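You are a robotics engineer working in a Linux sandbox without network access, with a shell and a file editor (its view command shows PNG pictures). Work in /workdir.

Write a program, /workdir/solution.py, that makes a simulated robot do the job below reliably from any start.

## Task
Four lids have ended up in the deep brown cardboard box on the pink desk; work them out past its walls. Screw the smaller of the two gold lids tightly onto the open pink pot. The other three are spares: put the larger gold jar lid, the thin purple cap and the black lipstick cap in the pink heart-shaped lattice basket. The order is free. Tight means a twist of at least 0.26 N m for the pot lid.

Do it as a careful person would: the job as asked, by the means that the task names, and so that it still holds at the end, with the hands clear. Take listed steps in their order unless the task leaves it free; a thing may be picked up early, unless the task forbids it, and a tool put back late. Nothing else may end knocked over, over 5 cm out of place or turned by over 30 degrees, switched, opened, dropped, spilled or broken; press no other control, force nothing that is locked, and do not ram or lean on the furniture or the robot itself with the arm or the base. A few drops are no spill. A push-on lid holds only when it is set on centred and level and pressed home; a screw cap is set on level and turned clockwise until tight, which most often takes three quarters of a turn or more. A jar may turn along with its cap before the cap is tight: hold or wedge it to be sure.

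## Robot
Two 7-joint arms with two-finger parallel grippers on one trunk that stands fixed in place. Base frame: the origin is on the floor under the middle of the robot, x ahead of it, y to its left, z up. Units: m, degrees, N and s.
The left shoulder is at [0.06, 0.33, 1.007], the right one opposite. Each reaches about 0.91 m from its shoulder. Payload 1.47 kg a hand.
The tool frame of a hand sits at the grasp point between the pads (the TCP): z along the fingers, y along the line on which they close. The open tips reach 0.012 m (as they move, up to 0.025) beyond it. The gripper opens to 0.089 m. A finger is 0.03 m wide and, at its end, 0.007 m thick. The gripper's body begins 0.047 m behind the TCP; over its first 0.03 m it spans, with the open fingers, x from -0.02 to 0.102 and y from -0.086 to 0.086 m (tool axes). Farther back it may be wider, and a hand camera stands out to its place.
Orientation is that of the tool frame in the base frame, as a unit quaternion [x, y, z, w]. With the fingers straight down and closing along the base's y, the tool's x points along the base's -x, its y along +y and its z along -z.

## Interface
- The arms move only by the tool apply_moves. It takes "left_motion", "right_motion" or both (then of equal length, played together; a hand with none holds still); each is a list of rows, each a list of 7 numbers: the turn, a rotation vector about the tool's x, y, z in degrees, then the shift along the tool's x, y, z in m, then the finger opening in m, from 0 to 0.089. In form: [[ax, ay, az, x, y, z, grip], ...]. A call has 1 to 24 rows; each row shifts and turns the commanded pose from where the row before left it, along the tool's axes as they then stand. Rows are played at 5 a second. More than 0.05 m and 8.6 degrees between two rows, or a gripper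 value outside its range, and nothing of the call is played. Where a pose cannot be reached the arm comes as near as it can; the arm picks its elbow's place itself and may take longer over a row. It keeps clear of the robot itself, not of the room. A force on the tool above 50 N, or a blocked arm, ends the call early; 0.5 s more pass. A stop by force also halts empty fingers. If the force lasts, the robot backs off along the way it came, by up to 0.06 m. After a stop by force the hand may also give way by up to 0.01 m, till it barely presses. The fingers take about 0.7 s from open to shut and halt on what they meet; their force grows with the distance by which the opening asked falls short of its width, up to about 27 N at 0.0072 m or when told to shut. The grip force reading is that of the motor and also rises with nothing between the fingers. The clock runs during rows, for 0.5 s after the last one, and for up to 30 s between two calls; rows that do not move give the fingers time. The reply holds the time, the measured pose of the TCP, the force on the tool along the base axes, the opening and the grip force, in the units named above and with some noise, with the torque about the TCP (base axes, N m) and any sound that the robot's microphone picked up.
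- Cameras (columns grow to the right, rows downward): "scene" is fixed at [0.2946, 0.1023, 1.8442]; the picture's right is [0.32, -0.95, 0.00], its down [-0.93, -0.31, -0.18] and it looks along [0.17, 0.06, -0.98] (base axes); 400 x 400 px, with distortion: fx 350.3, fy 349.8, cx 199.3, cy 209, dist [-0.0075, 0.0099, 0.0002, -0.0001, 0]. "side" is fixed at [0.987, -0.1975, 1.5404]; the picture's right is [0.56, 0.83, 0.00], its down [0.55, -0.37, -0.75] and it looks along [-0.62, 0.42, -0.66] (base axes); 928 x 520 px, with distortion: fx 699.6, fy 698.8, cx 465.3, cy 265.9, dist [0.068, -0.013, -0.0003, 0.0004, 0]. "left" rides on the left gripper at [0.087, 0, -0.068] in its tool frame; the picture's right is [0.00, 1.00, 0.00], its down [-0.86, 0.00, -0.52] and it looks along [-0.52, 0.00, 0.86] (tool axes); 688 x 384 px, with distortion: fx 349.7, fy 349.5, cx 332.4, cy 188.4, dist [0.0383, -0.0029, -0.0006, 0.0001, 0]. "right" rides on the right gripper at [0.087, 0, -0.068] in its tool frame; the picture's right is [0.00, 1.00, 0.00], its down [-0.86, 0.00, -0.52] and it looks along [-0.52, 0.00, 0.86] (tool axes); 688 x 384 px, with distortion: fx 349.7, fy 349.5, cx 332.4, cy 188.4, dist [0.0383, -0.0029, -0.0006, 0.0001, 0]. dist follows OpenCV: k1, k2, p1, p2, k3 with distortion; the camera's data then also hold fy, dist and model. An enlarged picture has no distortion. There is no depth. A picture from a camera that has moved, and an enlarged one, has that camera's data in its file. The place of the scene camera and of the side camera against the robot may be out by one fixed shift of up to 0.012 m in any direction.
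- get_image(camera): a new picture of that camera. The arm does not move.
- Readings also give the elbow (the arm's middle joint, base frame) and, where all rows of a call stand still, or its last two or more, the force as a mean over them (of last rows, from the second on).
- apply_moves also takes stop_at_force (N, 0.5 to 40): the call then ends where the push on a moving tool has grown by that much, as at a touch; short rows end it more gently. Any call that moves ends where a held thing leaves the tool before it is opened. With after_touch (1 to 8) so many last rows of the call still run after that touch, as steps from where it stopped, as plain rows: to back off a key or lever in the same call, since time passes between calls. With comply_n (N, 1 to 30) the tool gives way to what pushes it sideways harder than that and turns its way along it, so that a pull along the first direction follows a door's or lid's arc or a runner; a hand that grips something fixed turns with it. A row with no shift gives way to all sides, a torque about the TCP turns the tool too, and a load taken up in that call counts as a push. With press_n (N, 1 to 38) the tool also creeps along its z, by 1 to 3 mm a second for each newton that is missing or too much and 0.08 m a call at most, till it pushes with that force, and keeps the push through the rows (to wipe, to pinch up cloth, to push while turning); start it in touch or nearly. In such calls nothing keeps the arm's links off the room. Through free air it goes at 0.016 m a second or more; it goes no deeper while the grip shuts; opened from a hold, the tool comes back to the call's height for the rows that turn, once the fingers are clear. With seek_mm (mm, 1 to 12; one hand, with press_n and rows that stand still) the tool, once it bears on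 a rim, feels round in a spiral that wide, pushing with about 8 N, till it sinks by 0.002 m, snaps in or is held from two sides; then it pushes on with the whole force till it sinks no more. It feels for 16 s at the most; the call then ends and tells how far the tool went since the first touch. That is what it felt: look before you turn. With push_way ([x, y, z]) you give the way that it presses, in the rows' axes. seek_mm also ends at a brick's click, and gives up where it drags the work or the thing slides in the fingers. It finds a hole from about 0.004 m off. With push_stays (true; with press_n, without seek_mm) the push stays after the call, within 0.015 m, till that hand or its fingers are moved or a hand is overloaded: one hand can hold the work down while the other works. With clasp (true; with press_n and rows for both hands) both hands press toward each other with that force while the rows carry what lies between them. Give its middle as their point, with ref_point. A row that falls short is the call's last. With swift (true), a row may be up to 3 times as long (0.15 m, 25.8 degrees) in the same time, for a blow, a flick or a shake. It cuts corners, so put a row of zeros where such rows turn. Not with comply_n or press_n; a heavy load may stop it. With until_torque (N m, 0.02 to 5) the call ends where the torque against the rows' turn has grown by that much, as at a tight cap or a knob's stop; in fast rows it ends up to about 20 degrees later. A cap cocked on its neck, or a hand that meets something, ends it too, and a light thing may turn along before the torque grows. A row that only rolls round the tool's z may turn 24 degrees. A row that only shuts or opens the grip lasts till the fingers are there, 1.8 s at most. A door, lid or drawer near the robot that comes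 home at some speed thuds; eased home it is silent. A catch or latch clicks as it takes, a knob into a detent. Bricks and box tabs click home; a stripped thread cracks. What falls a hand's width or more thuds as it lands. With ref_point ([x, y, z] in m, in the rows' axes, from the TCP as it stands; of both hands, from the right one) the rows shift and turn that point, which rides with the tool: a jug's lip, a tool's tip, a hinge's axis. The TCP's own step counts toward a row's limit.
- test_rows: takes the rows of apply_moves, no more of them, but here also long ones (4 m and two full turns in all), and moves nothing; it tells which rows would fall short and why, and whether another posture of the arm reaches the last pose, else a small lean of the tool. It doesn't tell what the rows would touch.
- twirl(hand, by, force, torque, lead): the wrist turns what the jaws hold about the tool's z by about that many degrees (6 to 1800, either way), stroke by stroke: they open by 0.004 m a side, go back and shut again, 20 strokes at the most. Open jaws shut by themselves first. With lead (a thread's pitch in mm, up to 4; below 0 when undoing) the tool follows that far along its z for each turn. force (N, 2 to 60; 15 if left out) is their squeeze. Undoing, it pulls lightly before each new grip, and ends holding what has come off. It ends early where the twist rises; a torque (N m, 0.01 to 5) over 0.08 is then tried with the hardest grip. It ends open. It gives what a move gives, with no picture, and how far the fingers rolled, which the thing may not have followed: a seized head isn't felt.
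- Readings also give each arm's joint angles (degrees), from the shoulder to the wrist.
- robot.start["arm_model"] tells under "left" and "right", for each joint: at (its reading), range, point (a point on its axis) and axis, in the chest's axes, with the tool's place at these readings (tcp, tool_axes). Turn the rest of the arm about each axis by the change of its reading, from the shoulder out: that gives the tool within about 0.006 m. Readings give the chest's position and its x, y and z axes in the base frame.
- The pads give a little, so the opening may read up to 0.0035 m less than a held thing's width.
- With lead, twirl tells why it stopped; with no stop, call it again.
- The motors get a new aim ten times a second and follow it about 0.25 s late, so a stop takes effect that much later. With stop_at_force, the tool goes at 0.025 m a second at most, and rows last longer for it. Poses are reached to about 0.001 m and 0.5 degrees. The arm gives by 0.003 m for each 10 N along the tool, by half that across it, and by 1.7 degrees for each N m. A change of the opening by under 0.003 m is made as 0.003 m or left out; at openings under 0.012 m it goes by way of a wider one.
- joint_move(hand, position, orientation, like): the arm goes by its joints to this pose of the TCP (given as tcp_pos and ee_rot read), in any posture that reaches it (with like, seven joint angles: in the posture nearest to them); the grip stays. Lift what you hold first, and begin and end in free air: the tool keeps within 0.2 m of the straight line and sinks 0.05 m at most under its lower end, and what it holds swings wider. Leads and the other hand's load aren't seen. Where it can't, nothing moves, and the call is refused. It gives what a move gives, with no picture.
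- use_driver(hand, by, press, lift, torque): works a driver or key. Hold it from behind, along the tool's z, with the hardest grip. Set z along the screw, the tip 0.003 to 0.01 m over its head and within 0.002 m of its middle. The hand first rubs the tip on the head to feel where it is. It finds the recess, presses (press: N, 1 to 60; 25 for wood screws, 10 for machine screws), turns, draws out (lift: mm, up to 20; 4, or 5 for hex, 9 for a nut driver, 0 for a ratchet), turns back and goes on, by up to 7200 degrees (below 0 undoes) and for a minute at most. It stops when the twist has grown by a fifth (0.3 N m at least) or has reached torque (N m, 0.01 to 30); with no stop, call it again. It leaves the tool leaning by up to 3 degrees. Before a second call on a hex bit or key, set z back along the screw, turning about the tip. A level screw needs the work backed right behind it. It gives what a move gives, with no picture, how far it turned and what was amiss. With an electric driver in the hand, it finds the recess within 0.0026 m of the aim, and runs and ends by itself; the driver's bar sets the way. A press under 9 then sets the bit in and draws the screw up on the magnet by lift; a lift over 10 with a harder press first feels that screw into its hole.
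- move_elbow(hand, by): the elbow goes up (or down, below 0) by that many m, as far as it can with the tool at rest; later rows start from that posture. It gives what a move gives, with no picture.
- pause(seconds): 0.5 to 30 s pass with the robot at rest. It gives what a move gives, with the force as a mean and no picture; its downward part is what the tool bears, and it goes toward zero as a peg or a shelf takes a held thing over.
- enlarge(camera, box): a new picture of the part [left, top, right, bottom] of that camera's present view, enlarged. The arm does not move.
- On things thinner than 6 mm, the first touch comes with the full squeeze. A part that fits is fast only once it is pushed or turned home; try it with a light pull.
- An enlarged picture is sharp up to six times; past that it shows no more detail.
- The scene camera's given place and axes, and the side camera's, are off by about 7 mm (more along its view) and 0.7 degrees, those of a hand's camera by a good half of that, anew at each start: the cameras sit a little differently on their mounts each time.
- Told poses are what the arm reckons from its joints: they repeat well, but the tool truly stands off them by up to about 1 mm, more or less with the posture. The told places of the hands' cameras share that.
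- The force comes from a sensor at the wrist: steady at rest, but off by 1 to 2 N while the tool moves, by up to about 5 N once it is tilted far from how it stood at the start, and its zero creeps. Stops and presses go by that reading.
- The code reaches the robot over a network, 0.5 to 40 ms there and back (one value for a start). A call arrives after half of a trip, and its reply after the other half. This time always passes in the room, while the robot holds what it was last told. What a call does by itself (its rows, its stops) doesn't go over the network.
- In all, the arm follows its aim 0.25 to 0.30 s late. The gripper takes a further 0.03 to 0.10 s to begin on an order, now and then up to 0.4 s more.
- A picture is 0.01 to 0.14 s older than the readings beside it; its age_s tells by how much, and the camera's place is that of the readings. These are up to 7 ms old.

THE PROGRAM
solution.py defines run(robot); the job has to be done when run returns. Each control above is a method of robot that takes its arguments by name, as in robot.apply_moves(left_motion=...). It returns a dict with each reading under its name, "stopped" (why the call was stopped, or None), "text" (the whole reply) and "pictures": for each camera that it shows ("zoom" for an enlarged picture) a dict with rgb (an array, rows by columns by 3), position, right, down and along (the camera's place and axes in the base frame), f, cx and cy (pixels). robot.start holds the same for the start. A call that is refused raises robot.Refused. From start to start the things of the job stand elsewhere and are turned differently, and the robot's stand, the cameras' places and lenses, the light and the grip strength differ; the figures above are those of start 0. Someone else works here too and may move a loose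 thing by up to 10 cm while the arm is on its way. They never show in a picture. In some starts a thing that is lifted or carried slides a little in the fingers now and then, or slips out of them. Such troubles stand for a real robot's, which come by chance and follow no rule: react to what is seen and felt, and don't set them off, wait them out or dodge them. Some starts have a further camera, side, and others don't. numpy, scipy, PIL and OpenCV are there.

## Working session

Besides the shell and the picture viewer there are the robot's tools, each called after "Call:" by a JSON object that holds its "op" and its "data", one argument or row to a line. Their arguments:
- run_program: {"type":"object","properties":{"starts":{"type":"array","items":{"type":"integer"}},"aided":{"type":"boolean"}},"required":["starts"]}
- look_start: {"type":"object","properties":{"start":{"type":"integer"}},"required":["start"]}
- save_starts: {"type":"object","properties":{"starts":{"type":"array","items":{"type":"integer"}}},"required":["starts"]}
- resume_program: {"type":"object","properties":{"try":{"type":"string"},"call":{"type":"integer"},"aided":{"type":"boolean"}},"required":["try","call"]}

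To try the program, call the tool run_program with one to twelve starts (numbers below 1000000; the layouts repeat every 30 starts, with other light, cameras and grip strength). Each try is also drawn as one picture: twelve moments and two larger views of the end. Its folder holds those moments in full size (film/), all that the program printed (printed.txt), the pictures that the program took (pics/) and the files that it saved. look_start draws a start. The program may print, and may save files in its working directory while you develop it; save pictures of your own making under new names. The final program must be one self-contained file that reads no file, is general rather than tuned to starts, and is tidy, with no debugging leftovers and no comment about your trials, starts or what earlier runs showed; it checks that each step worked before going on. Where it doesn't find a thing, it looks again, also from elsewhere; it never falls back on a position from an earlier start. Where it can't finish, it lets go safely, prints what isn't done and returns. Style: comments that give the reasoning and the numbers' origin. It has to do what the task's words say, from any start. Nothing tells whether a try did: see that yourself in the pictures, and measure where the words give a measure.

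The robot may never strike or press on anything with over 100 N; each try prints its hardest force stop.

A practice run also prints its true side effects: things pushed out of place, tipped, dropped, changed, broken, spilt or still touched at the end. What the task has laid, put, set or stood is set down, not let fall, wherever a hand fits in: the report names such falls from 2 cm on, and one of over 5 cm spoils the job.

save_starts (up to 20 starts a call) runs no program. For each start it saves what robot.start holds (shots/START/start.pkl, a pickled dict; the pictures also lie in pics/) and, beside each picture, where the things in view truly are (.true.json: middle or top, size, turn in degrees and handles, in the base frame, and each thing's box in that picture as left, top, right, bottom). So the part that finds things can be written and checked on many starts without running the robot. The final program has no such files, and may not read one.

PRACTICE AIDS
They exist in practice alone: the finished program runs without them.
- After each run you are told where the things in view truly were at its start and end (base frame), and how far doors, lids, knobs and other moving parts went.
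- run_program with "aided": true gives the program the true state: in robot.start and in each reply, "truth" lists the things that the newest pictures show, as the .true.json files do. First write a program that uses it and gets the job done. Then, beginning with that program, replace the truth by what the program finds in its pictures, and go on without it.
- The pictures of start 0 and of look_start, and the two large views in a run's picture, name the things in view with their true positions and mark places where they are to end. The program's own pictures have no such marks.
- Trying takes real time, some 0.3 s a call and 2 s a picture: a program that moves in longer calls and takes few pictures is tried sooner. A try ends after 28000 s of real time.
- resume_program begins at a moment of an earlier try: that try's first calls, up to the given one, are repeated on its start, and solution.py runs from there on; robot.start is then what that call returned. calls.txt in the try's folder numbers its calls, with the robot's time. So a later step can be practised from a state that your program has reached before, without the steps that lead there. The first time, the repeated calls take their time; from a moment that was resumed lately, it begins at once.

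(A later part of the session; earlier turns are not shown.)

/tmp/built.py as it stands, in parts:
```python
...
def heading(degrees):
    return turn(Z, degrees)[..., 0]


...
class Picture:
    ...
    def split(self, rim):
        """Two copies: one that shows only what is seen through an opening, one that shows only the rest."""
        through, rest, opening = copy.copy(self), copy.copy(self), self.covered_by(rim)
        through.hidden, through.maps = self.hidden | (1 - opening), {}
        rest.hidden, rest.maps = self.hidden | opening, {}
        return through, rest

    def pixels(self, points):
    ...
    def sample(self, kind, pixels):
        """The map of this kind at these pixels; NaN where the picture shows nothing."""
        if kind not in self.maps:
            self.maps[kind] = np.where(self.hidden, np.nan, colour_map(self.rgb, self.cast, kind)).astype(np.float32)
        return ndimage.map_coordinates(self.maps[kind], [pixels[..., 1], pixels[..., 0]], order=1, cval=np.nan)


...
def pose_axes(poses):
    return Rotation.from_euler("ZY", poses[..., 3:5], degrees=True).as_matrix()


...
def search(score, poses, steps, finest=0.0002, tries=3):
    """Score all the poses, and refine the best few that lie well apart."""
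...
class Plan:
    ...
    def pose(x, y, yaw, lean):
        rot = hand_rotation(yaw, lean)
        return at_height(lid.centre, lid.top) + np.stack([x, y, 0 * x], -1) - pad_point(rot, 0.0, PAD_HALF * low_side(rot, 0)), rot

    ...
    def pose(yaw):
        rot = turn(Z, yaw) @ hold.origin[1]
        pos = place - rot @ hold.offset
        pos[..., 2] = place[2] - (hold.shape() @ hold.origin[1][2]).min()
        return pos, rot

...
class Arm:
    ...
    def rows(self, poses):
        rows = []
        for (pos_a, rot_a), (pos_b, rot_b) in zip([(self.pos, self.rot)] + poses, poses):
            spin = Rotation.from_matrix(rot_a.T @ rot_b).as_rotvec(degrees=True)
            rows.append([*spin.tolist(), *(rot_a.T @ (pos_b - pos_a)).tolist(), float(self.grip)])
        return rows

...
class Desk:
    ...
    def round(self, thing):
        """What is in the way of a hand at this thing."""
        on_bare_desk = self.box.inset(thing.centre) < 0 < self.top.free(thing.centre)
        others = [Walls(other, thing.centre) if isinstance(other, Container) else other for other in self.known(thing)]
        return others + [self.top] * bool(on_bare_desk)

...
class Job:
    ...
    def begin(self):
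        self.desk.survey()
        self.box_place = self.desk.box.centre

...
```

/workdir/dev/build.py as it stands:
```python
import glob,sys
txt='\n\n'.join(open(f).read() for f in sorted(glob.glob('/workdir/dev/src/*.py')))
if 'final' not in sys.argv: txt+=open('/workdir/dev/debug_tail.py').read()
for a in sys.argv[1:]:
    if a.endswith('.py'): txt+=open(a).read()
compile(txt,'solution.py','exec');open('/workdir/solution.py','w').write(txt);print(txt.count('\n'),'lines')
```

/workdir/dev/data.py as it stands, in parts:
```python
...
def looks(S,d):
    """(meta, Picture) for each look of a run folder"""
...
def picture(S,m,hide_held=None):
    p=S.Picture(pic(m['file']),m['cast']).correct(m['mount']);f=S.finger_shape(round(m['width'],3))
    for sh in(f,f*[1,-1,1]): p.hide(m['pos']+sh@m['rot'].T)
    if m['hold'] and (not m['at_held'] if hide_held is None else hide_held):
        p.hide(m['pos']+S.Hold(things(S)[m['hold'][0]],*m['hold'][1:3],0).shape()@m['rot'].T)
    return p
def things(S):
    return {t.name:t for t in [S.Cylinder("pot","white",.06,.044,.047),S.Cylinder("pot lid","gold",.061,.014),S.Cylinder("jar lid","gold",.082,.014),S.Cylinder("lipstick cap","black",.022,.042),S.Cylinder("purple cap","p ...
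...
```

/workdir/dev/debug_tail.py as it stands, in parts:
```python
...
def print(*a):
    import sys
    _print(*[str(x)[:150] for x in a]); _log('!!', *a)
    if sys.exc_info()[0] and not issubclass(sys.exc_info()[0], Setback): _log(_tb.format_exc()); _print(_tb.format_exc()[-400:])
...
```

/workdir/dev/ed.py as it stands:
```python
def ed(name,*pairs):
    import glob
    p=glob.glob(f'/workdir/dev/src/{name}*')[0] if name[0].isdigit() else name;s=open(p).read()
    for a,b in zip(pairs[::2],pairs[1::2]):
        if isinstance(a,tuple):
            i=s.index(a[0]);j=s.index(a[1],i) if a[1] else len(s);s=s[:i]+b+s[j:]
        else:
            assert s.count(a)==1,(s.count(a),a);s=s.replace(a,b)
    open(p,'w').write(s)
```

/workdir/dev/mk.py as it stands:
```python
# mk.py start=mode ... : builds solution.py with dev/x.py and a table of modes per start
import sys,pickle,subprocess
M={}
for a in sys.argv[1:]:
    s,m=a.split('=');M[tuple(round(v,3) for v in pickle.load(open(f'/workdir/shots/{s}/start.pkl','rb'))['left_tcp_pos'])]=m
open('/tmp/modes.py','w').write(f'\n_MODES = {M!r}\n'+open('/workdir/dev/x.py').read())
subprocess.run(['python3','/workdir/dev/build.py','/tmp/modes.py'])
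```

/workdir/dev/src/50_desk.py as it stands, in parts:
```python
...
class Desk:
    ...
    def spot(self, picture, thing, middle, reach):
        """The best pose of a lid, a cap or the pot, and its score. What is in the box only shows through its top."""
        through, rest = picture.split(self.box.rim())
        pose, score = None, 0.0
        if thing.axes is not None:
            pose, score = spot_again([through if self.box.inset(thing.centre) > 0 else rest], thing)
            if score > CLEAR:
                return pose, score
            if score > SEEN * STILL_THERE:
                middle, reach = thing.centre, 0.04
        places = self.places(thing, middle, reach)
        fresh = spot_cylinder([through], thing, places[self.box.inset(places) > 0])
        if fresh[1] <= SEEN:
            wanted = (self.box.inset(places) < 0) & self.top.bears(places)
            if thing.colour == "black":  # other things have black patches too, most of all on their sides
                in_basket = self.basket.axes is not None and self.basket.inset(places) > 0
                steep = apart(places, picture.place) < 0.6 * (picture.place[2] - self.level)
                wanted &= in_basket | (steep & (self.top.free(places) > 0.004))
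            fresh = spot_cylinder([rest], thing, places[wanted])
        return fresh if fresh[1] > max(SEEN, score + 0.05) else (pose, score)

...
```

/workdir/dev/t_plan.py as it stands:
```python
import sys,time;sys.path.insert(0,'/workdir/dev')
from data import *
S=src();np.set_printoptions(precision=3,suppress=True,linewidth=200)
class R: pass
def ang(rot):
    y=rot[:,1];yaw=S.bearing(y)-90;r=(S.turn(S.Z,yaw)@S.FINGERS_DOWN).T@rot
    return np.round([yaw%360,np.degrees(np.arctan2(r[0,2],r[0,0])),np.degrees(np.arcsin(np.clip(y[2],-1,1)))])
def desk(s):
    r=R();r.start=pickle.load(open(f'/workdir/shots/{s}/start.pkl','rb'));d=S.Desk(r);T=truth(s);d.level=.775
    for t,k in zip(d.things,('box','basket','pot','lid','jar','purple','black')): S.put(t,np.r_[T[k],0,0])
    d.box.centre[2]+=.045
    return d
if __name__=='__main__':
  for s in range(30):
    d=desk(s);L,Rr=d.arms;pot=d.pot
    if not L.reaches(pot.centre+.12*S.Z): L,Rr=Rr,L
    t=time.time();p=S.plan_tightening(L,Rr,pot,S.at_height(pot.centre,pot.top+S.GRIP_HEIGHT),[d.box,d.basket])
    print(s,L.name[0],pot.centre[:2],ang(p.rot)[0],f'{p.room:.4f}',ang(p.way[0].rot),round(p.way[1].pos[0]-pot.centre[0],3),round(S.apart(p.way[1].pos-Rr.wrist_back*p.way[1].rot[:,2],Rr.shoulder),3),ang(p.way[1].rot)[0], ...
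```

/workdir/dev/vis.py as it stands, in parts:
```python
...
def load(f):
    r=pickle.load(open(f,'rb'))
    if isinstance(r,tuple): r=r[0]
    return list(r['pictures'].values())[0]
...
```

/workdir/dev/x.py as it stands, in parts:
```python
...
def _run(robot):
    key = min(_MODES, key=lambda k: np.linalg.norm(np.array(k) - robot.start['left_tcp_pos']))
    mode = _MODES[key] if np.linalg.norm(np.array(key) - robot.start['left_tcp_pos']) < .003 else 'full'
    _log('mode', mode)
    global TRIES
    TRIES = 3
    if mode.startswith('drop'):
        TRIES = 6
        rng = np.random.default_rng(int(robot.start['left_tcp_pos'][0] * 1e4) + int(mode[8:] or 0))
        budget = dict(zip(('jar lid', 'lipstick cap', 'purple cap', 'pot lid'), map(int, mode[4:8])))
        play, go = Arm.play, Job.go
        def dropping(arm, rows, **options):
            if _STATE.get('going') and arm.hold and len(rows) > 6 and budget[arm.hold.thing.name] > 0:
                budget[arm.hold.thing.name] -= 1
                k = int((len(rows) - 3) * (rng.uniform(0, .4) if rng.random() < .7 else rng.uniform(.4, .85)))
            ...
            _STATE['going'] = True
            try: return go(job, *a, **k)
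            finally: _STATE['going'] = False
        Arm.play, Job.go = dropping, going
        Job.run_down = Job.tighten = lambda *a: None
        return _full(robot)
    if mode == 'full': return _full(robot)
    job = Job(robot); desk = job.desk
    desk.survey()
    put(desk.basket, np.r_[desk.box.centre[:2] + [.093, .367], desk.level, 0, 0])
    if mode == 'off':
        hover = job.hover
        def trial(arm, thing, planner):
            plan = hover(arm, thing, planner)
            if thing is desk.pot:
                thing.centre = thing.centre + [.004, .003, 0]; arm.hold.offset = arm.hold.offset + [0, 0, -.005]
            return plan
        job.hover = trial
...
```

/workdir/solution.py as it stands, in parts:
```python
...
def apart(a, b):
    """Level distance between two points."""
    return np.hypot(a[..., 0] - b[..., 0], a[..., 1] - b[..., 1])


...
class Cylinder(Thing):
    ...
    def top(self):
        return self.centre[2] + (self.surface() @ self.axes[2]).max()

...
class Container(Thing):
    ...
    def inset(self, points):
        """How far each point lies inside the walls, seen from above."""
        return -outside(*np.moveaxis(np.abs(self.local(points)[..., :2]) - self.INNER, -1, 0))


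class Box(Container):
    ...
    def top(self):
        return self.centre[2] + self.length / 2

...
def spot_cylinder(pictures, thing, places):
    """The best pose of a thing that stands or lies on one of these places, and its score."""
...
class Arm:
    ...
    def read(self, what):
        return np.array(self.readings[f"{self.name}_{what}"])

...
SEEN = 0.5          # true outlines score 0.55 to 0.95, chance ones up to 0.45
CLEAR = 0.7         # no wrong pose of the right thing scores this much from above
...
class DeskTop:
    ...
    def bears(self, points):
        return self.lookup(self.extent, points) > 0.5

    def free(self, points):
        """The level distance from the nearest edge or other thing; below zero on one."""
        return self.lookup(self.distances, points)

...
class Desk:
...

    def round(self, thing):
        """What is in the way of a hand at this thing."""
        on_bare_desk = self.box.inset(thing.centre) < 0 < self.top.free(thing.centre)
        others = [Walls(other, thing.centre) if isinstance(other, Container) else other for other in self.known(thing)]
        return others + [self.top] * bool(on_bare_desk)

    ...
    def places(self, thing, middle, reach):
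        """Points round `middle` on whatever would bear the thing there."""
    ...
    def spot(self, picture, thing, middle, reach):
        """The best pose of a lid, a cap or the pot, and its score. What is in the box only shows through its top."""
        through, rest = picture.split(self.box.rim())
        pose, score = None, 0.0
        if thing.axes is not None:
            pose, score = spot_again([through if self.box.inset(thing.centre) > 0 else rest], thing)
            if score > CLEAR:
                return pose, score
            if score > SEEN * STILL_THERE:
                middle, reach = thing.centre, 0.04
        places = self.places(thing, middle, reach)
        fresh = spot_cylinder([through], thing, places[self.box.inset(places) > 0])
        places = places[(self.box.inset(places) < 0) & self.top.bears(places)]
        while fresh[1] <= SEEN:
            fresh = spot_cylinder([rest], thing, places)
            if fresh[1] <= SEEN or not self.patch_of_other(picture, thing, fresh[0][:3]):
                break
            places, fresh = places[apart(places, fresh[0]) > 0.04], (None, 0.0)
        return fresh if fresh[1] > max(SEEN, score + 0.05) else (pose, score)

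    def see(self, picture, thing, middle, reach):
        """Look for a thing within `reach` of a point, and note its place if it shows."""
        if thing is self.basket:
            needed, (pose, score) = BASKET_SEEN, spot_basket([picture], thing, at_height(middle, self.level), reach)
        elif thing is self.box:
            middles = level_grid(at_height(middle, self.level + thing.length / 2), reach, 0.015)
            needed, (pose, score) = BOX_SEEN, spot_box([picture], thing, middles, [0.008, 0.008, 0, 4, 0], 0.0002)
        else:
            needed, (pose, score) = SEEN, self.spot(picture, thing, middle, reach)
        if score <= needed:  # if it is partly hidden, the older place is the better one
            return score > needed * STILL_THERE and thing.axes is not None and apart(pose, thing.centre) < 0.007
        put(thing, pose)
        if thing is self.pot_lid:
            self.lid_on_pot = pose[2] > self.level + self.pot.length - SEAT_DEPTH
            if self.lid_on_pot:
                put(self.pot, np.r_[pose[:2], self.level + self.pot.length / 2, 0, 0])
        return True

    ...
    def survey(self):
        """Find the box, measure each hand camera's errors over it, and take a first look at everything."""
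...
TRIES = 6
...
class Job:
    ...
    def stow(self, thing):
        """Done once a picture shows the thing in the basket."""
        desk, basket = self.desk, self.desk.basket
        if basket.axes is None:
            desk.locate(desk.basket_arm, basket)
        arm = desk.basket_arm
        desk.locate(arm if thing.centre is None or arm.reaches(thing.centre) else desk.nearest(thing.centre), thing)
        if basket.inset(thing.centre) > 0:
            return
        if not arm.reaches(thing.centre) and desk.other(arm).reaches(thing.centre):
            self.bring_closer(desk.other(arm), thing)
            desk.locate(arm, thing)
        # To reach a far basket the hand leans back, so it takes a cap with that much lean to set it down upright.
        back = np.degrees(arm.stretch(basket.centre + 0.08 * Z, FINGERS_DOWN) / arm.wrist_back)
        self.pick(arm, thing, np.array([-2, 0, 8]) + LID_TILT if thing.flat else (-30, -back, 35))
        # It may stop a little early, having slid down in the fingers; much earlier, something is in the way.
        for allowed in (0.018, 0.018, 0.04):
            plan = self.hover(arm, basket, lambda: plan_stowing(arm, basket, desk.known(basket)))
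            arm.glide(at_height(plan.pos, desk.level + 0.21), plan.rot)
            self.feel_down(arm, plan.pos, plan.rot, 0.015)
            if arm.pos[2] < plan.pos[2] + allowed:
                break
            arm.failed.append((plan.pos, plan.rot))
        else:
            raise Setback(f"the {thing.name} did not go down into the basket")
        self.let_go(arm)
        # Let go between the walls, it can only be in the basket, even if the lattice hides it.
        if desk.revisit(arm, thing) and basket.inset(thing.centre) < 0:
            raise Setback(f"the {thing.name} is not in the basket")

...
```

```bash
cd /workdir; export OMP_NUM_THREADS=1; cat > /tmp/r.py <<'E'
import sys;sys.path.insert(0,'/workdir/dev')
from t_plan import *
R=pickle.load(open('/tmp/decoy.pkl','rb'));T=things(S);cache={};rows=[]
for x in R:
    if x['name']!='lipstick cap': continue
    dd=glob.glob('/workdir/runs/*'+x['run'].strip('/'))[0]
    if dd not in cache: cache[dd]={m['n']:m for m in looks(S,dd)}
    p=picture(S,cache[dd][x['n']]);t=T[x['name']];pose=x['pose']
    h=S.heading(np.arange(0,360,15));ax=S.pose_axes(pose)[:,2]*[1,1,0]
    pts=pose[:3]+h*(t.radius+.012)+np.sign(h@ax)[:,None]*ax*(t.length/2-t.radius/2)
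    v=[]
    for k,l in (('desk',.08),('desk',.15),('pink',.1)):
        u=p.sample(k,p.pixels(pts));v.append((u<l).sum()/max(np.isfinite(u).sum(),1))
    rows.append((x['err']<35,x['score'],*v,x['bi']>0,x['run'],x['n'],x['free'],x['inset']))
for r in rows:
    if r[0]: print(r[6],r[7],np.round(r[1:5],2),r[5])
F=np.array([r[1:6] for r in rows if not r[0]],float)
for k in (1,2,3): print(np.percentile(F[:,k],[10,50,75,90,95,100]))
for r in rows:
    if not r[0] and r[3]>.7: print('F',r[6],r[7],np.round(r[1:5],2),r[5],round(r[8],3),round(r[9],3))
E
python3 /tmp/r.py
```

```text
021_start10 173 [0.95 1.   1.   1.  ] False
021_start10 176 [0.58 0.71 0.79 0.79] False
021_start10 261 [0.54 0.92 1.   1.  ] True
022_start13 495 [0.58 0.67 0.67 0.67] False
022_start13 515 [0.58 0.54 0.96 0.54] False
/022_start7 159 [0.89 0.89 1.   0.53] False
/022_start7 165 [0.77 1.   1.   0.67] False
/022_start7 180 [0.88 0.83 0.83 0.83] False
/022_start7 227 [0.87 0.83 0.83 0.83] False
/022_start7 295 [0.89 1.   1.   1.  ] False
/022_start7 338 [0.91 0.83 0.83 0.83] False
/022_start7 349 [0.79 0.95 0.95 1.  ] False
/022_start7 359 [0.74 0.62 0.69 1.  ] False
[0.375 0.611 0.667 0.82  0.953 1.   ]
[0.392 0.625 0.742 0.868 1.    1.   ]
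[0.267 0.583 0.742 0.841 0.946 1.   ]
F /021_start0 55 [0.59 0.69 0.75 0.5 ] False 0.019 -0.291
F /021_start0 160 [0.52 0.54 0.75 0.21] False 0.025 -0.334
F /021_start0 170 [0.64 0.71 0.71 0.67] False 0.031 -0.17
F 021_start10 55 [0.66 0.93 1.   1.  ] False 0.016 -0.172
F 021_start10 201 [0.62 0.62 0.71 0.71] False 0.001 -0.091
F 021_start10 211 [0.62 0.67 0.71 0.71] False -0.005 -0.095
F 021_start10 231 [0.56 0.62 0.71 0.75] False 0.007 -0.096
F 021_start10 249 [0.57 0.62 0.71 0.75] False 0.007 -0.097
F 022_start10 198 [0.67 0.75 0.75 0.56] False 0.004 -0.193
F 022_start10 201 [0.58 0.67 0.71 0.75] False -0.006 -0.095
F 022_start10 245 [0.6  0.67 0.71 0.67] False 0.001 -0.092
F 022_start13 164 [0.65 0.67 0.71 0.75] False -0.001 -0.097
F 022_start13 169 [0.54 0.62 0.71 0.75] False -0.003 -0.098
F 022_start13 297 [0.7 1.  1.  1. ] False -0.013 -0.066
F 022_start13 303 [0.56 1.   1.   1.  ] False -0.007 -0.127
F 022_start13 418 [0.5  0.71 0.75 0.83] False 0.023 -0.454
F /022_start7 168 [0.67 0.79 0.79 0.79] False 0.02 -0.094
F /022_start7 171 [0.62 1.   1.   1.  ] False -0.001 -0.093
F /022_start7 183 [0.67 0.75 0.75 0.75] False 0.031 -0.166
F /022_start7 192 [0.7  0.79 0.86 0.43] False 0.01 -0.108
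F /022_start7 203 [0.71 0.79 0.86 0.36] False 0.01 -0.108
F /022_start7 209 [0.58 0.85 0.92 0.92] False 0.035 -0.079
F /022_start7 218 [0.62 1.   1.   1.  ] False -0.001 -0.092
F /022_start7 230 [0.7  0.75 0.75 0.75] False 0.031 -0.165
F /022_start7 236 [0.59 0.8  0.8  0.67] False 0.016 -0.098
F /022_start7 246 [0.74 0.79 0.86 0.5 ] False 0.009 -0.108
F /022_start7 252 [0.66 0.87 0.93 0.67] False 0.01 -0.102
F /022_start7 265 [0.65 0.67 0.75 0.33] False 0.018 -0.091
F /022_start7 276 [0.64 1.   1.   0.88] False 0.009 -0.102
F /022_start7 282 [0.65 0.67 0.75 0.29] False 0.018 -0.091
F /022_start7 301 [0.67 0.8  0.8  0.8 ] False 0.018 -0.089
F /022_start7 315 [0.66 0.88 0.88 0.88] False 0.017 -0.091
F /022_start7 321 [0.67 0.83 0.89 0.89] False 0.016 -0.092
F /022_start7 324 [0.66 0.73 0.73 0.73] False 0.016 -0.09
```

```bash
cd /workdir; export OMP_NUM_THREADS=1; python3 - <<'E'
import sys;sys.path.insert(0,'dev')
from ed import ed
ed('50',('        if fresh[1] <= SEEN:\n            wanted','        return fresh if'),'''        if fresh[1] <= SEEN:
            fresh = self.spot_outside(rest, thing, places[(self.box.inset(places) < 0) & self.top.bears(places)])
''','    def see(self, picture','''    def spot_outside(self, picture, thing, places):
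        """Other things on the desk have black patches too, most of all on their sides. So outside the
        basket the black cap only counts where it shows clearly, from steeply above, on what was bare desk."""
        if thing.colour != "black":
            return spot_cylinder([picture], thing, places)
        steep = apart(places, picture.place) < 0.6 * (picture.place[2] - self.level)
        pose, score = spot_cylinder([picture], thing, places[self.in_basket(places) | steep & (self.top.free(places) > 0.004)])
        return (pose, score) if score > CLEAR or score > 0 and self.in_basket(pose[:3]) else (None, 0.0)

    def see(self, picture''','    def round(self, thing):','''    def in_basket(self, points):
        return self.basket.axes is not None and self.basket.inset(points) > 0

    def round(self, thing):''')
ed('60','        if basket.inset(thing.centre) > 0:\n            return','        if desk.in_basket(thing.centre):\n            return',
'and basket.inset(thing.centre) < 0:','and not desk.in_basket(thing.centre):')
ed('/workdir/dev/x.py','    desk.survey()\n','    job.begin()\n','    TRIES = 3\n','')
E
python3 dev/mk.py 29=full; python3 -m pyflakes solution.py 2>/dev/null | head; python3 -c "import ast;ast.parse(open('solution.py').read())"; cp -r dev/src /tmp/src_023
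```

```text
1855 lines
```

Call:
{"op": "run_program", "data": {
  "starts": [4,6,8,0],
  "aided": true
}}

```text
start 4: the program ran to its end; ended at 421 s after 244 calls; force stops 0; side effects: none; picture: runs/023_start4/film.png
truly, at the start (base frame, m): rose balm pot middle [0.363, 0.025, 0.797], turned -162.0 degrees; jar lid middle [0.545, 0.07, 0.786], turned -90.0 degrees; lattice basket top [0.613, 0.387, 0.779], turned -90.0 degrees; lipstick cap middle [0.485, 0.02, 0.8], turned -90.0 degrees; marker cap middle [0.475, 0.08, 0.808], turned -90.0 degrees; finger ring middle [0.429, 0.251, 0.798], turned -79.0 degrees; gold hair clip middle [0.345, 0.232, 0.78], turned -2.0 degrees; finger ring middle [0.427, 0.282, 0.798], turned -84.0 degrees; finger ring middle [0.472, 0.257, 0.798], turned -82.0 degrees; open mailing box middle [0.52, 0.02, 0.82], turned -90.0 degrees; finger ring middle [0.427, 0.313, 0.798], turned -93.0 degrees; finger ring middle [0.468, 0.284, 0.798], turned -81.0 degrees; pot lid middle [0.55, -0.04, 0.786], turned -90.0 degrees; finger ring middle [0.469, 0.314, 0.798], turned -80.0 degrees; finger ring middle [0.427, 0.344, 0.798], turned -94.0 degrees; ring tray middle [0.446, 0.329, 0.791], turned -87.0 degrees
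truly, at the end (base frame, m): rose balm pot middle [0.365, 0.028, 0.797], turned -170.0 degrees; jar lid middle [0.614, 0.4, 0.786], turned 59.0 degrees; lattice basket top [0.613, 0.385, 0.779], turned -90.0 degrees; lipstick cap middle [0.623, 0.345, 0.8], turned 109.0 degrees; marker cap middle [0.601, 0.349, 0.808], turned 91.0 degrees; finger ring middle [0.427, 0.313, 0.798], turned -93.0 degrees; finger ring middle [0.427, 0.344, 0.798], turned -94.0 degrees; finger ring middle [0.425, 0.371, 0.798], turned -78.0 degrees; finger ring middle [0.427, 0.282, 0.798], turned -84.0 degrees; finger ring middle [0.421, 0.402, 0.798], turned -88.0 degrees; finger ring middle [0.429, 0.251, 0.798], turned -79.0 degrees; finger ring middle [0.464, 0.347, 0.798], turned -79.0 degrees; finger ring middle [0.462, 0.372, 0.798], turned -92.0 degrees; finger ring middle [0.469, 0.314, 0.798], turned -80.0 degrees; finger ring middle [0.468, 0.284, 0.798], turned -81.0 degrees; ring tray middle [0.446, 0.329, 0.791], turned -87.0 degrees
truly, parts that move: card terminal ok key slides from 0 (shut) to 3 (open) mm: -0 at the start, -0 to -0 on the way, -0 at the end; calculator seven key slides from 0 (shut) to 3 (open) mm: -0 at the start, -0 to -0 on the way, -0 at the end; calculator clear key slides from 0 (shut) to 3 (open) mm: -0 at the start, -0 to -0 on the way, -0 at the end; calculator one key slides from 0 (shut) to 3 (open) mm: -0 at the start, -0 to -0 on the way, -0 at the end; calculator four key slides from 0 (shut) to 3 (open) mm: -0 at the start, -0 to -0 on the way, -0 at the end; calculator zero key slides from 0 (shut) to 3 (open) mm: -0 at the start, -0 to -0 on the way, -0 at the end; calculator two key slides from 0 (shut) to 3 (open) mm: -0 at the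 start, -0 to -0 on the way, -0 at the end; calculator five key slides from 0 (shut) to 3 (open) mm: -0 at the start, -0 to -0 on the way, -0 at the end

start 6: the program ran to its end; ended at 419 s after 247 calls; force stops 0; side effects: none; picture: runs/023_start6/film.png
truly, at the start (base frame, m): rose balm pot middle [0.413, -0.103, 0.797], turned -87.0 degrees; jar lid middle [0.595, -0.03, 0.786], turned -90.0 degrees; lattice basket top [0.663, 0.287, 0.779], turned -90.0 degrees; lipstick cap middle [0.535, -0.08, 0.8], turned -90.0 degrees; marker cap middle [0.525, -0.02, 0.808], turned -90.0 degrees; finger ring middle [0.477, 0.182, 0.798], turned -84.0 degrees; finger ring middle [0.479, 0.152, 0.798], turned -79.0 degrees; gold hair clip middle [0.395, 0.132, 0.78], turned -2.0 degrees; finger ring middle [0.477, 0.213, 0.798], turned -93.0 degrees; pot lid middle [0.6, -0.14, 0.786], turned -90.0 degrees; finger ring middle [0.477, 0.244, 0.798], turned -94.0 degrees; open mailing box middle [0.57, -0.08, 0.82], turned -90.0 degrees; finger ring middle [0.475, 0.271, 0.798], turned -78.0 degrees; finger ring middle [0.518, 0.184, 0.798], turned -81.0 degrees; finger ring middle [0.522, 0.157, 0.798], turned -82.0 degrees; finger ring middle [0.519, 0.214, 0.798], turned -80.0 degrees
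truly, at the end (base frame, m): rose balm pot middle [0.416, -0.101, 0.797], turned -93.0 degrees; jar lid middle [0.664, 0.3, 0.786], turned 66.0 degrees; lattice basket top [0.662, 0.288, 0.779], turned -90.0 degrees; lipstick cap middle [0.676, 0.242, 0.8], turned 88.0 degrees; marker cap middle [0.651, 0.25, 0.808], turned 86.0 degrees; finger ring middle [0.471, 0.302, 0.798], turned -88.0 degrees; finger ring middle [0.475, 0.271, 0.798], turned -78.0 degrees; finger ring middle [0.477, 0.244, 0.798], turned -94.0 degrees; finger ring middle [0.513, 0.305, 0.798], turned -86.0 degrees; finger ring middle [0.477, 0.213, 0.798], turned -93.0 degrees; finger ring middle [0.512, 0.272, 0.798], turned -92.0 degrees; finger ring middle [0.513, 0.247, 0.798], turned -79.0 degrees; pot lid middle [0.416, -0.101, 0.817], turned -2.0 degrees; finger ring middle [0.477, 0.182, 0.798], turned -84.0 degrees
truly, parts that move: pink desk upper left drawer slides from 0 (shut) to 220 (open) mm: 0 at the start, 0 to 0 on the way, 0 at the end; card terminal ok key slides from 0 (shut) to 3 (open) mm: -0 at the start, -0 to -0 on the way, -0 at the end; calculator seven key slides from 0 (shut) to 3 (open) mm: -0 at the start, -0 to -0 on the way, -0 at the end; calculator clear key slides from 0 (shut) to 3 (open) mm: -0 at the start, -0 to -0 on the way, -0 at the end; calculator one key slides from 0 (shut) to 3 (open) mm: -0 at the start, -0 to -0 on the way, -0 at the end; calculator four key slides from 0 (shut) to 3 (open) mm: -0 at the start, -0 to -0 on the way, -0 at the end; calculator zero key slides from 0 (shut) to 3 (open) mm: -0 at the start, -0 to -0 on the way, -0 at the end; calculator two key slides from 0 (shut) to 3 (open) mm: -0 at the start, -0 to -0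 on the way, -0 at the end

start 8: the program ran to its end; ended at 405 s after 236 calls; force stops 0; side effects: none; picture: runs/023_start8/film.png
truly, at the start (base frame, m): rose balm pot middle [0.445, -0.074, 0.797], turned -56.0 degrees; jar lid middle [0.645, -0.03, 0.786], turned -90.0 degrees; lattice basket top [0.713, 0.287, 0.779], turned -90.0 degrees; lipstick cap middle [0.585, -0.08, 0.8], turned -90.0 degrees; marker cap middle [0.575, -0.02, 0.808], turned -90.0 degrees; gold hair clip middle [0.445, 0.132, 0.78], turned -2.0 degrees; finger ring middle [0.529, 0.151, 0.798], turned -79.0 degrees; finger ring middle [0.527, 0.182, 0.798], turned -84.0 degrees; finger ring middle [0.527, 0.213, 0.798], turned -93.0 degrees; finger ring middle [0.527, 0.244, 0.798], turned -94.0 degrees; finger ring middle [0.525, 0.271, 0.798], turned -78.0 degrees; finger ring middle [0.568, 0.184, 0.798], turned -81.0 degrees; finger ring middle [0.572, 0.157, 0.798], turned -82.0 degrees; finger ring middle [0.569, 0.214, 0.798], turned -80.0 degrees; finger ring middle [0.521, 0.301, 0.798], turned -88.0 degrees; ring tray middle [0.546, 0.229, 0.791], turned -87.0 degrees
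truly, at the end (base frame, m): rose balm pot middle [0.449, -0.073, 0.797], turned -65.0 degrees; jar lid middle [0.714, 0.301, 0.786], turned 58.0 degrees; lattice basket top [0.713, 0.287, 0.779], turned -90.0 degrees; lipstick cap middle [0.716, 0.322, 0.814], turned 74.0 degrees; marker cap middle [0.706, 0.245, 0.808], turned 67.0 degrees; finger ring middle [0.521, 0.301, 0.798], turned -88.0 degrees; finger ring middle [0.525, 0.271, 0.798], turned -78.0 degrees
truly, parts that move: calculator seven key slides from 0 (shut) to 3 (open) mm: -0 at the start, -0 to -0 on the way, -0 at the end; calculator clear key slides from 0 (shut) to 3 (open) mm: -0 at the start, -0 to -0 on the way, -0 at the end; calculator one key slides from 0 (shut) to 3 (open) mm: -0 at the start, -0 to -0 on the way, -0 at the end; calculator four key slides from 0 (shut) to 3 (open) mm: -0 at the start, -0 to -0 on the way, -0 at the end; calculator zero key slides from 0 (shut) to 3 (open) mm: -0 at the start, -0 to -0 on the way, -0 at the end; calculator two key slides from 0 (shut) to 3 (open) mm: -0 at the start, -0 to -0 on the way, -0 at the end; calculator five key slides from 0 (shut) to 3 (open) mm: -0 at the start, -0 to -0 on the way, -0 at the end; calculator eight key slides from 0 (shut) to 3 (open) mm: -0 at the start, -0 to -0 on the way, -0 at the end

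start 0: the program ran to its end; ended at 438 s after 264 calls; force stops 0; side effects: none; picture: runs/023_start0/film.png
truly, at the start (base frame, m): rose balm pot middle [0.397, -0.086, 0.797], turned 96.0 degrees; jar lid middle [0.595, 0.07, 0.786], turned -90.0 degrees; lattice basket top [0.663, 0.387, 0.779], turned -90.0 degrees; lipstick cap middle [0.535, 0.02, 0.8], turned -90.0 degrees; marker cap middle [0.525, 0.08, 0.808], turned -90.0 degrees; gold hair clip middle [0.395, 0.232, 0.78], turned -2.0 degrees; finger ring middle [0.479, 0.251, 0.798], turned -79.0 degrees; finger ring middle [0.477, 0.282, 0.798], turned -84.0 degrees; finger ring middle [0.477, 0.313, 0.798], turned -93.0 degrees; finger ring middle [0.522, 0.257, 0.798], turned -82.0 degrees; finger ring middle [0.518, 0.284, 0.798], turned -81.0 degrees; finger ring middle [0.477, 0.344, 0.798], turned -94.0 degrees; finger ring middle [0.519, 0.314, 0.798], turned -80.0 degrees; finger ring middle [0.475, 0.371, 0.798], turned -78.0 degrees; ring tray middle [0.496, 0.329, 0.791], turned -87.0 degrees; finger ring middle [0.514, 0.347, 0.798], turned -79.0 degrees
truly, at the end (base frame, m): rose balm pot middle [0.4, -0.086, 0.797], turned 88.0 degrees; jar lid middle [0.661, 0.401, 0.786], turned 53.0 degrees; lattice basket top [0.663, 0.387, 0.779], turned -90.0 degrees; lipstick cap middle [0.674, 0.423, 0.814], turned 81.0 degrees; marker cap middle [0.667, 0.351, 0.808], turned 63.0 degrees; finger ring middle [0.477, 0.344, 0.798], turned -94.0 degrees; finger ring middle [0.477, 0.313, 0.798], turned -93.0 degrees; finger ring middle [0.475, 0.371, 0.798], turned -78.0 degrees; finger ring middle [0.477, 0.282, 0.798], turned -84.0 degrees; finger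 ring middle [0.471, 0.402, 0.798], turned -88.0 degrees; finger ring middle [0.479, 0.251, 0.798], turned -79.0 degrees; gold hair clip middle [0.395, 0.232, 0.78], turned -2.0 degrees; finger ring middle [0.514, 0.347, 0.798], turned -79.0 degrees; finger ring middle [0.512, 0.372, 0.798], turned -92.0 degrees; finger ring middle [0.519, 0.314, 0.798], turned -80.0 degrees; finger ring middle [0.518, 0.284, 0.798], turned -81.0 degrees
truly, parts that move: pink desk upper left drawer slides from 0 (shut) to 220 (open) mm: 0 at the start, 0 to 0 on the way, 0 at the end; card terminal ok key slides from 0 (shut) to 3 (open) mm: -0 at the start, -0 to -0 on the way, -0 at the end; calculator seven key slides from 0 (shut) to 3 (open) mm: -0 at the start, -0 to -0 on the way, -0 at the end; calculator clear key slides from 0 (shut) to 3 (open) mm: -0 at the start, -0 to -0 on the way, -0 at the end; calculator one key slides from 0 (shut) to 3 (open) mm: -0 at the start, -0 to -0 on the way, -0 at the end; calculator four key slides from 0 (shut) to 3 (open) mm: -0 at the start, -0 to -0 on the way, -0 at the end; calculator zero key slides from 0 (shut) to 3 (open) mm: -0 at the start, -0 to -0 on the way, -0 at the end; calculator two key slides from 0 (shut) to 3 (open) mm: -0 at the start, -0 to -0 on the way, -0 at the end
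```

```bash
cd /workdir; for s in 4 6 8 0; do echo == $s; cat runs/023_start$s/printed.txt; grep -h "TWIST\|^!!\|^cpu\|sound\|heard" runs/023_start$s/log.txt | cut -c1-200; done; python3 - <<'E'
import re
for s in (4,6,8,0):
    H=[(l.split()[0],re.search(r'H\[(.*?)\]/(\S+)/(\S+)',l)) for l in open(f'/workdir/runs/023_start{s}/log.txt') if ' H[' in l]
    print(s,[(n,m[1],m[2],m[3]) for n,m in H if max(abs(float(v)) for v in m[1].split())>4][:12])
E
```

```text
== 4
   TWIST 0.410
cpu 48
== 6
   TWIST 0.406
cpu 49
== 8
   TWIST 0.402
cpu 49
== 0
   TWIST 0.389
cpu 56
4 []
6 [('#131', ' 0.4 -0.4  9.2', '6', '6'), ('#132', ' 0.  -0.2  9.3', '6', '6'), ('#134', '-0.2  0.4  9.2', '5', '5'), ('#135', '0.4 0.3 8.9', '6', '5'), ('#136', '-0.1  0.6  8.7', '6', '6')]
8 [('#216', '-0.7  0.5  4.2', '28', '28')]
0 [('#137', '-1.   0.2  9.9', '0', '0'), ('#139', '-0.8 -0.4  9.6', '1', '0'), ('#140', '-1.1 -0.1  9.8', '0', '0'), ('#141', '-0.8 -0.3  9.4', '0', '0'), ('#255', '-0.7  0.1  4.5', '1', '0'), ('#256', '-0.6 -0.6  4.8', '1', '0'), ('#257', '-0.9  0.2  4.1', '0', '0')]
```

View /workdir/runs/023_start0/film.png

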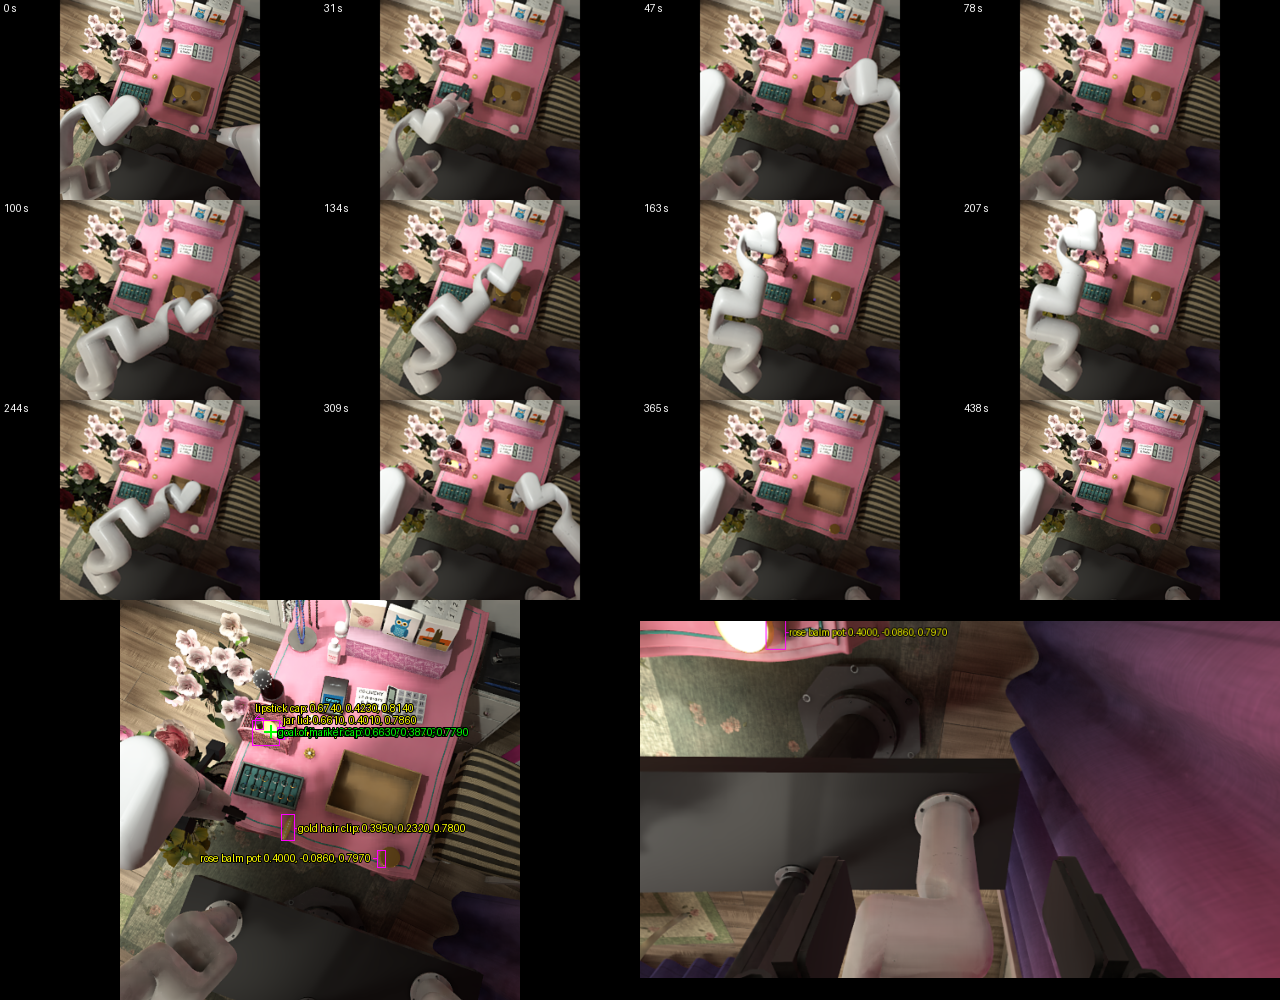

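Call:
{"op": "run_program", "data": {
  "starts": [3,13,10,20],
  "aided": true
}}

```text
start 3: the program ran to its end; ended at 636 s after 405 calls; force stops 0; side effects: none; picture: runs/024_start3/film.png
truly, at the start (base frame, m): rose balm pot middle [0.367, 0.03, 0.797], turned -108.0 degrees; jar lid middle [0.545, 0.07, 0.786], turned -90.0 degrees; lattice basket top [0.613, 0.387, 0.779], turned -90.0 degrees; lipstick cap middle [0.485, 0.02, 0.8], turned -90.0 degrees; marker cap middle [0.475, 0.08, 0.808], turned -90.0 degrees; finger ring middle [0.429, 0.251, 0.798], turned -79.0 degrees; finger ring middle [0.427, 0.282, 0.798], turned -84.0 degrees; finger ring middle [0.427, 0.313, 0.798], turned -93.0 degrees; finger ring middle [0.468, 0.284, 0.798], turned -81.0 degrees; finger ring middle [0.472, 0.257, 0.798], turned -82.0 degrees; finger ring middle [0.427, 0.344, 0.798], turned -94.0 degrees; finger ring middle [0.469, 0.314, 0.798], turned -80.0 degrees; finger ring middle [0.425, 0.371, 0.798], turned -78.0 degrees; finger ring middle [0.464, 0.347, 0.798], turned -79.0 degrees; gold hair clip middle [0.345, 0.232, 0.78], turned -2.0 degrees; ring tray middle [0.446, 0.329, 0.791], turned -87.0 degrees
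truly, at the end (base frame, m): rose balm pot middle [0.371, 0.029, 0.797], turned -116.0 degrees; jar lid middle [0.608, 0.352, 0.81], turned -43.0 degrees; lattice basket top [0.606, 0.389, 0.779], turned -88.0 degrees; lipstick cap middle [0.606, 0.389, 0.8], turned 66.0 degrees; marker cap middle [0.604, 0.43, 0.808], turned 64.0 degrees; finger ring middle [0.427, 0.344, 0.798], turned -94.0 degrees; finger ring middle [0.427, 0.313, 0.798], turned -93.0 degrees; finger ring middle [0.425, 0.371, 0.798], turned -78.0 degrees; finger ring middle [0.427, 0.282, 0.798], turned -84.0 degrees; finger ring middle [0.421, 0.402, 0.798], turned -88.0 degrees; finger ring middle [0.429, 0.251, 0.798], turned -79.0 degrees; finger ring middle [0.464, 0.347, 0.798], turned -79.0 degrees; finger ring middle [0.462, 0.372, 0.798], turned -92.0 degrees; finger ring middle [0.469, 0.314, 0.798], turned -80.0 degrees; finger ring middle [0.468, 0.284, 0.798], turned -81.0 degrees; finger ring middle [0.463, 0.404, 0.798], turned -86.0 degrees
truly, parts that move: card terminal ok key slides from 0 (shut) to 3 (open) mm: -0 at the start, -0 to -0 on the way, -0 at the end; calculator seven key slides from 0 (shut) to 3 (open) mm: -0 at the start, -0 to -0 on the way, -0 at the end; calculator four key slides from 0 (shut) to 3 (open) mm: -0 at the start, -0 to -0 on the way, -0 at the end; calculator clear key slides from 0 (shut) to 3 (open) mm: -0 at the start, -0 to -0 on the way, -0 at the end; calculator one key slides from 0 (shut) to 3 (open) mm: -0 at the start, -0 to -0 on the way, -0 at the end; calculator zero key slides from 0 (shut) to 3 (open) mm: -0 at the start, -0 to -0 on the way, -0 at the end; calculator two key slides from 0 (shut) to 3 (open) mm: -0 at the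 start, -0 to -0 on the way, -0 at the end; calculator five key slides from 0 (shut) to 3 (open) mm: -0 at the start, -0 to -0 on the way, -0 at the end
put the jar lid in the basket: the jar lid slipped out of the fingers
put the jar lid in the basket: the jar lid slipped out of the fingers
put the jar lid in the basket: the jar lid is not to be seen on the desk
screw the lid onto the pot: the box goes along with what is drawn over its floor
put the jar lid in the basket: the jar lid slipped out of the fingers

start 13: the program ran to its end; ended at 410 s after 238 calls; force stops 0; side effects: none; picture: runs/024_start13/film.png
truly, at the start (base frame, m): rose balm pot middle [0.42, 0.105, 0.797], turned -72.0 degrees; jar lid middle [0.595, 0.02, 0.786], turned -90.0 degrees; lattice basket top [0.663, 0.337, 0.779], turned -90.0 degrees; lipstick cap middle [0.535, -0.03, 0.8], turned -90.0 degrees; marker cap middle [0.525, 0.03, 0.808], turned -90.0 degrees; finger ring middle [0.477, 0.263, 0.798], turned -93.0 degrees; finger ring middle [0.477, 0.232, 0.798], turned -84.0 degrees; finger ring middle [0.477, 0.294, 0.798], turned -94.0 degrees; finger ring middle [0.479, 0.201, 0.798], turned -79.0 degrees; finger ring middle [0.475, 0.321, 0.798], turned -78.0 degrees; gold hair clip middle [0.395, 0.182, 0.78], turned -2.0 degrees; finger ring middle [0.471, 0.352, 0.798], turned -88.0 degrees; finger ring middle [0.518, 0.234, 0.798], turned -81.0 degrees; finger ring middle [0.519, 0.264, 0.798], turned -80.0 degrees; finger ring middle [0.514, 0.297, 0.798], turned -79.0 degrees; ring tray middle [0.496, 0.279, 0.791], turned -87.0 degrees
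truly, at the end (base frame, m): rose balm pot middle [0.422, 0.105, 0.797], turned -79.0 degrees; jar lid middle [0.662, 0.349, 0.786], turned 65.0 degrees; lattice basket top [0.662, 0.337, 0.779], turned -90.0 degrees; lipstick cap middle [0.67, 0.366, 0.814], turned 87.0 degrees; marker cap middle [0.652, 0.299, 0.808], turned 93.0 degrees; finger ring middle [0.471, 0.352, 0.798], turned -88.0 degrees; finger ring middle [0.475, 0.321, 0.798], turned -78.0 degrees; finger ring middle [0.477, 0.294, 0.798], turned -94.0 degrees; finger ring middle [0.477, 0.263, 0.798], turned -93.0 degrees; finger ring middle [0.477, 0.232, 0.798], turned -84.0 degrees; finger ring middle [0.512, 0.322, 0.798], turned -92.0 degrees; finger ring middle [0.513, 0.354, 0.798], turned -86.0 degrees; finger ring middle [0.514, 0.297, 0.798], turned -79.0 degrees; finger ring middle [0.479, 0.201, 0.798], turned -79.0 degrees; ring tray middle [0.496, 0.279, 0.791], turned -87.0 degrees; finger ring middle [0.519, 0.264, 0.798], turned -80.0 degrees
truly, parts that move: card terminal ok key slides from 0 (shut) to 3 (open) mm: -0 at the start, -0 to -0 on the way, -0 at the end; calculator seven key slides from 0 (shut) to 3 (open) mm: -0 at the start, -0 to -0 on the way, -0 at the end; calculator clear key slides from 0 (shut) to 3 (open) mm: -0 at the start, -0 to -0 on the way, -0 at the end; calculator one key slides from 0 (shut) to 3 (open) mm: -0 at the start, -0 to -0 on the way, -0 at the end; calculator four key slides from 0 (shut) to 3 (open) mm: -0 at the start, -0 to -0 on the way, -0 at the end; calculator zero key slides from 0 (shut) to 3 (open) mm: -0 at the start, -0 to -0 on the way, -0 at the end; calculator two key slides from 0 (shut) to 3 (open) mm: -0 at the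 start, -0 to -0 on the way, -0 at the end; calculator five key slides from 0 (shut) to 3 (open) mm: -0 at the start, -0 to -0 on the way, -0 at the end

start 10: the program ran to its end; ended at 569 s after 318 calls; force stops 0; side effects: none; picture: runs/024_start10/film.png
truly, at the start (base frame, m): rose balm pot middle [0.552, -0.189, 0.797], turned 122.0 degrees; jar lid middle [0.745, -0.13, 0.786], turned -90.0 degrees; lattice basket top [0.813, 0.187, 0.779], turned -90.0 degrees; lipstick cap middle [0.685, -0.18, 0.8], turned -90.0 degrees; marker cap middle [0.675, -0.12, 0.808], turned -90.0 degrees; gold hair clip middle [0.545, 0.032, 0.78], turned -2.0 degrees
truly, at the end (base frame, m): rose balm pot middle [0.557, -0.187, 0.797], turned 115.0 degrees; jar lid middle [0.815, 0.199, 0.794], turned 77.0 degrees; lattice basket top [0.814, 0.19, 0.779], turned -90.0 degrees; lipstick cap middle [0.819, 0.252, 0.79], turned 90.0 degrees; marker cap middle [0.789, 0.151, 0.787], turned 162.0 degrees
truly, parts that move: calculator clear key slides from 0 (shut) to 3 (open) mm: -0 at the start, -0 to -0 on the way, -0 at the end; calculator one key slides from 0 (shut) to 3 (open) mm: -0 at the start, -0 to -0 on the way, -0 at the end; calculator four key slides from 0 (shut) to 3 (open) mm: -0 at the start, -0 to -0 on the way, -0 at the end; calculator seven key slides from 0 (shut) to 3 (open) mm: -0 at the start, -0 to -0 on the way, -0 at the end; calculator zero key slides from 0 (shut) to 3 (open) mm: -0 at the start, -0 to -0 on the way, -0 at the end; calculator two key slides from 0 (shut) to 3 (open) mm: -0 at the start, -0 to -0 on the way, -0 at the end; calculator five key slides from 0 (shut) to 3 (open) mm: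 -0 at the start, -0 to -0 on the way, -0 at the end; pink desk upper left drawer slides from 0 (shut) to 220 (open) mm: 0 at the start, 0 to 0 on the way, 0 at the end
put the purple cap in the basket: the purple cap slipped out of the fingers
put the lipstick cap in the basket: the lipstick cap slipped out of the fingers
put the lipstick cap in the basket: the lipstick cap slipped out of the fingers

start 20: the program ran to its end; ended at 498 s after 306 calls; force stops 0; side effects: none; picture: runs/024_start20/film.png
truly, at the start (base frame, m): rose balm pot middle [0.374, 0.013, 0.797], turned 173.0 degrees; jar lid middle [0.545, 0.07, 0.786], turned -90.0 degrees; lattice basket top [0.613, 0.387, 0.779], turned -90.0 degrees; lipstick cap middle [0.485, 0.02, 0.8], turned -90.0 degrees; marker cap middle [0.475, 0.08, 0.808], turned -90.0 degrees; open mailing box middle [0.52, 0.02, 0.82], turned -90.0 degrees; pot lid middle [0.55, -0.04, 0.786], turned -90.0 degrees; finger ring middle [0.429, 0.251, 0.798], turned -79.0 degrees; gold hair clip middle [0.345, 0.232, 0.78], turned -2.0 degrees; finger ring middle [0.427, 0.282, 0.798], turned -84.0 degrees; finger ring middle [0.427, 0.313, 0.798], turned -93.0 degrees; finger ring middle [0.472, 0.257, 0.798], turned -82.0 degrees; finger ring middle [0.468, 0.284, 0.798], turned -81.0 degrees; finger ring middle [0.427, 0.344, 0.798], turned -94.0 degrees; finger ring middle [0.469, 0.314, 0.798], turned -80.0 degrees; finger ring middle [0.425, 0.371, 0.798], turned -78.0 degrees
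truly, at the end (base frame, m): rose balm pot middle [0.372, 0.022, 0.797], turned -163.0 degrees; jar lid middle [0.611, 0.393, 0.825], turned 38.0 degrees; lattice basket top [0.613, 0.387, 0.779], turned -90.0 degrees; lipstick cap middle [0.615, 0.384, 0.8], turned 60.0 degrees; marker cap middle [0.615, 0.423, 0.809], turned 62.0 degrees; finger ring middle [0.427, 0.344, 0.798], turned -94.0 degrees; finger ring middle [0.427, 0.313, 0.798], turned -93.0 degrees; finger ring middle [0.425, 0.371, 0.798], turned -78.0 degrees; finger ring middle [0.427, 0.282, 0.798], turned -84.0 degrees; finger ring middle [0.421, 0.402, 0.798], turned -88.0 degrees; finger ring middle [0.429, 0.251, 0.798], turned -79.0 degrees; finger ring middle [0.464, 0.347, 0.798], turned -79.0 degrees; finger ring middle [0.462, 0.372, 0.798], turned -92.0 degrees; finger ring middle [0.469, 0.314, 0.798], turned -80.0 degrees; finger ring middle [0.468, 0.284, 0.798], turned -81.0 degrees; finger ring middle [0.463, 0.404, 0.798], turned -86.0 degrees
truly, parts that move: pink desk upper left drawer slides from 0 (shut) to 220 (open) mm: 0 at the start, 0 to 0 on the way, 0 at the end; card terminal ok key slides from 0 (shut) to 3 (open) mm: -0 at the start, -0 to -0 on the way, -0 at the end; calculator seven key slides from 0 (shut) to 3 (open) mm: -0 at the start, -0 to -0 on the way, -0 at the end; calculator clear key slides from 0 (shut) to 3 (open) mm: -0 at the start, -0 to -0 on the way, -0 at the end; calculator one key slides from 0 (shut) to 3 (open) mm: -0 at the start, -0 to -0 on the way, -0 at the end; calculator four key slides from 0 (shut) to 3 (open) mm: -0 at the start, -0 to -0 on the way, -0 at the end; calculator zero key slides from 0 (shut) to 3 (open) mm: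 -0 at the start, -0 to -0 on the way, -0 at the end; calculator two key slides from 0 (shut) to 3 (open) mm: -0 at the start, -0 to -0 on the way, -0 at the end
put the jar lid in the basket: the box goes along with what is drawn over its floor
screw the lid onto the pot: the pot lid slipped out of the fingers
```

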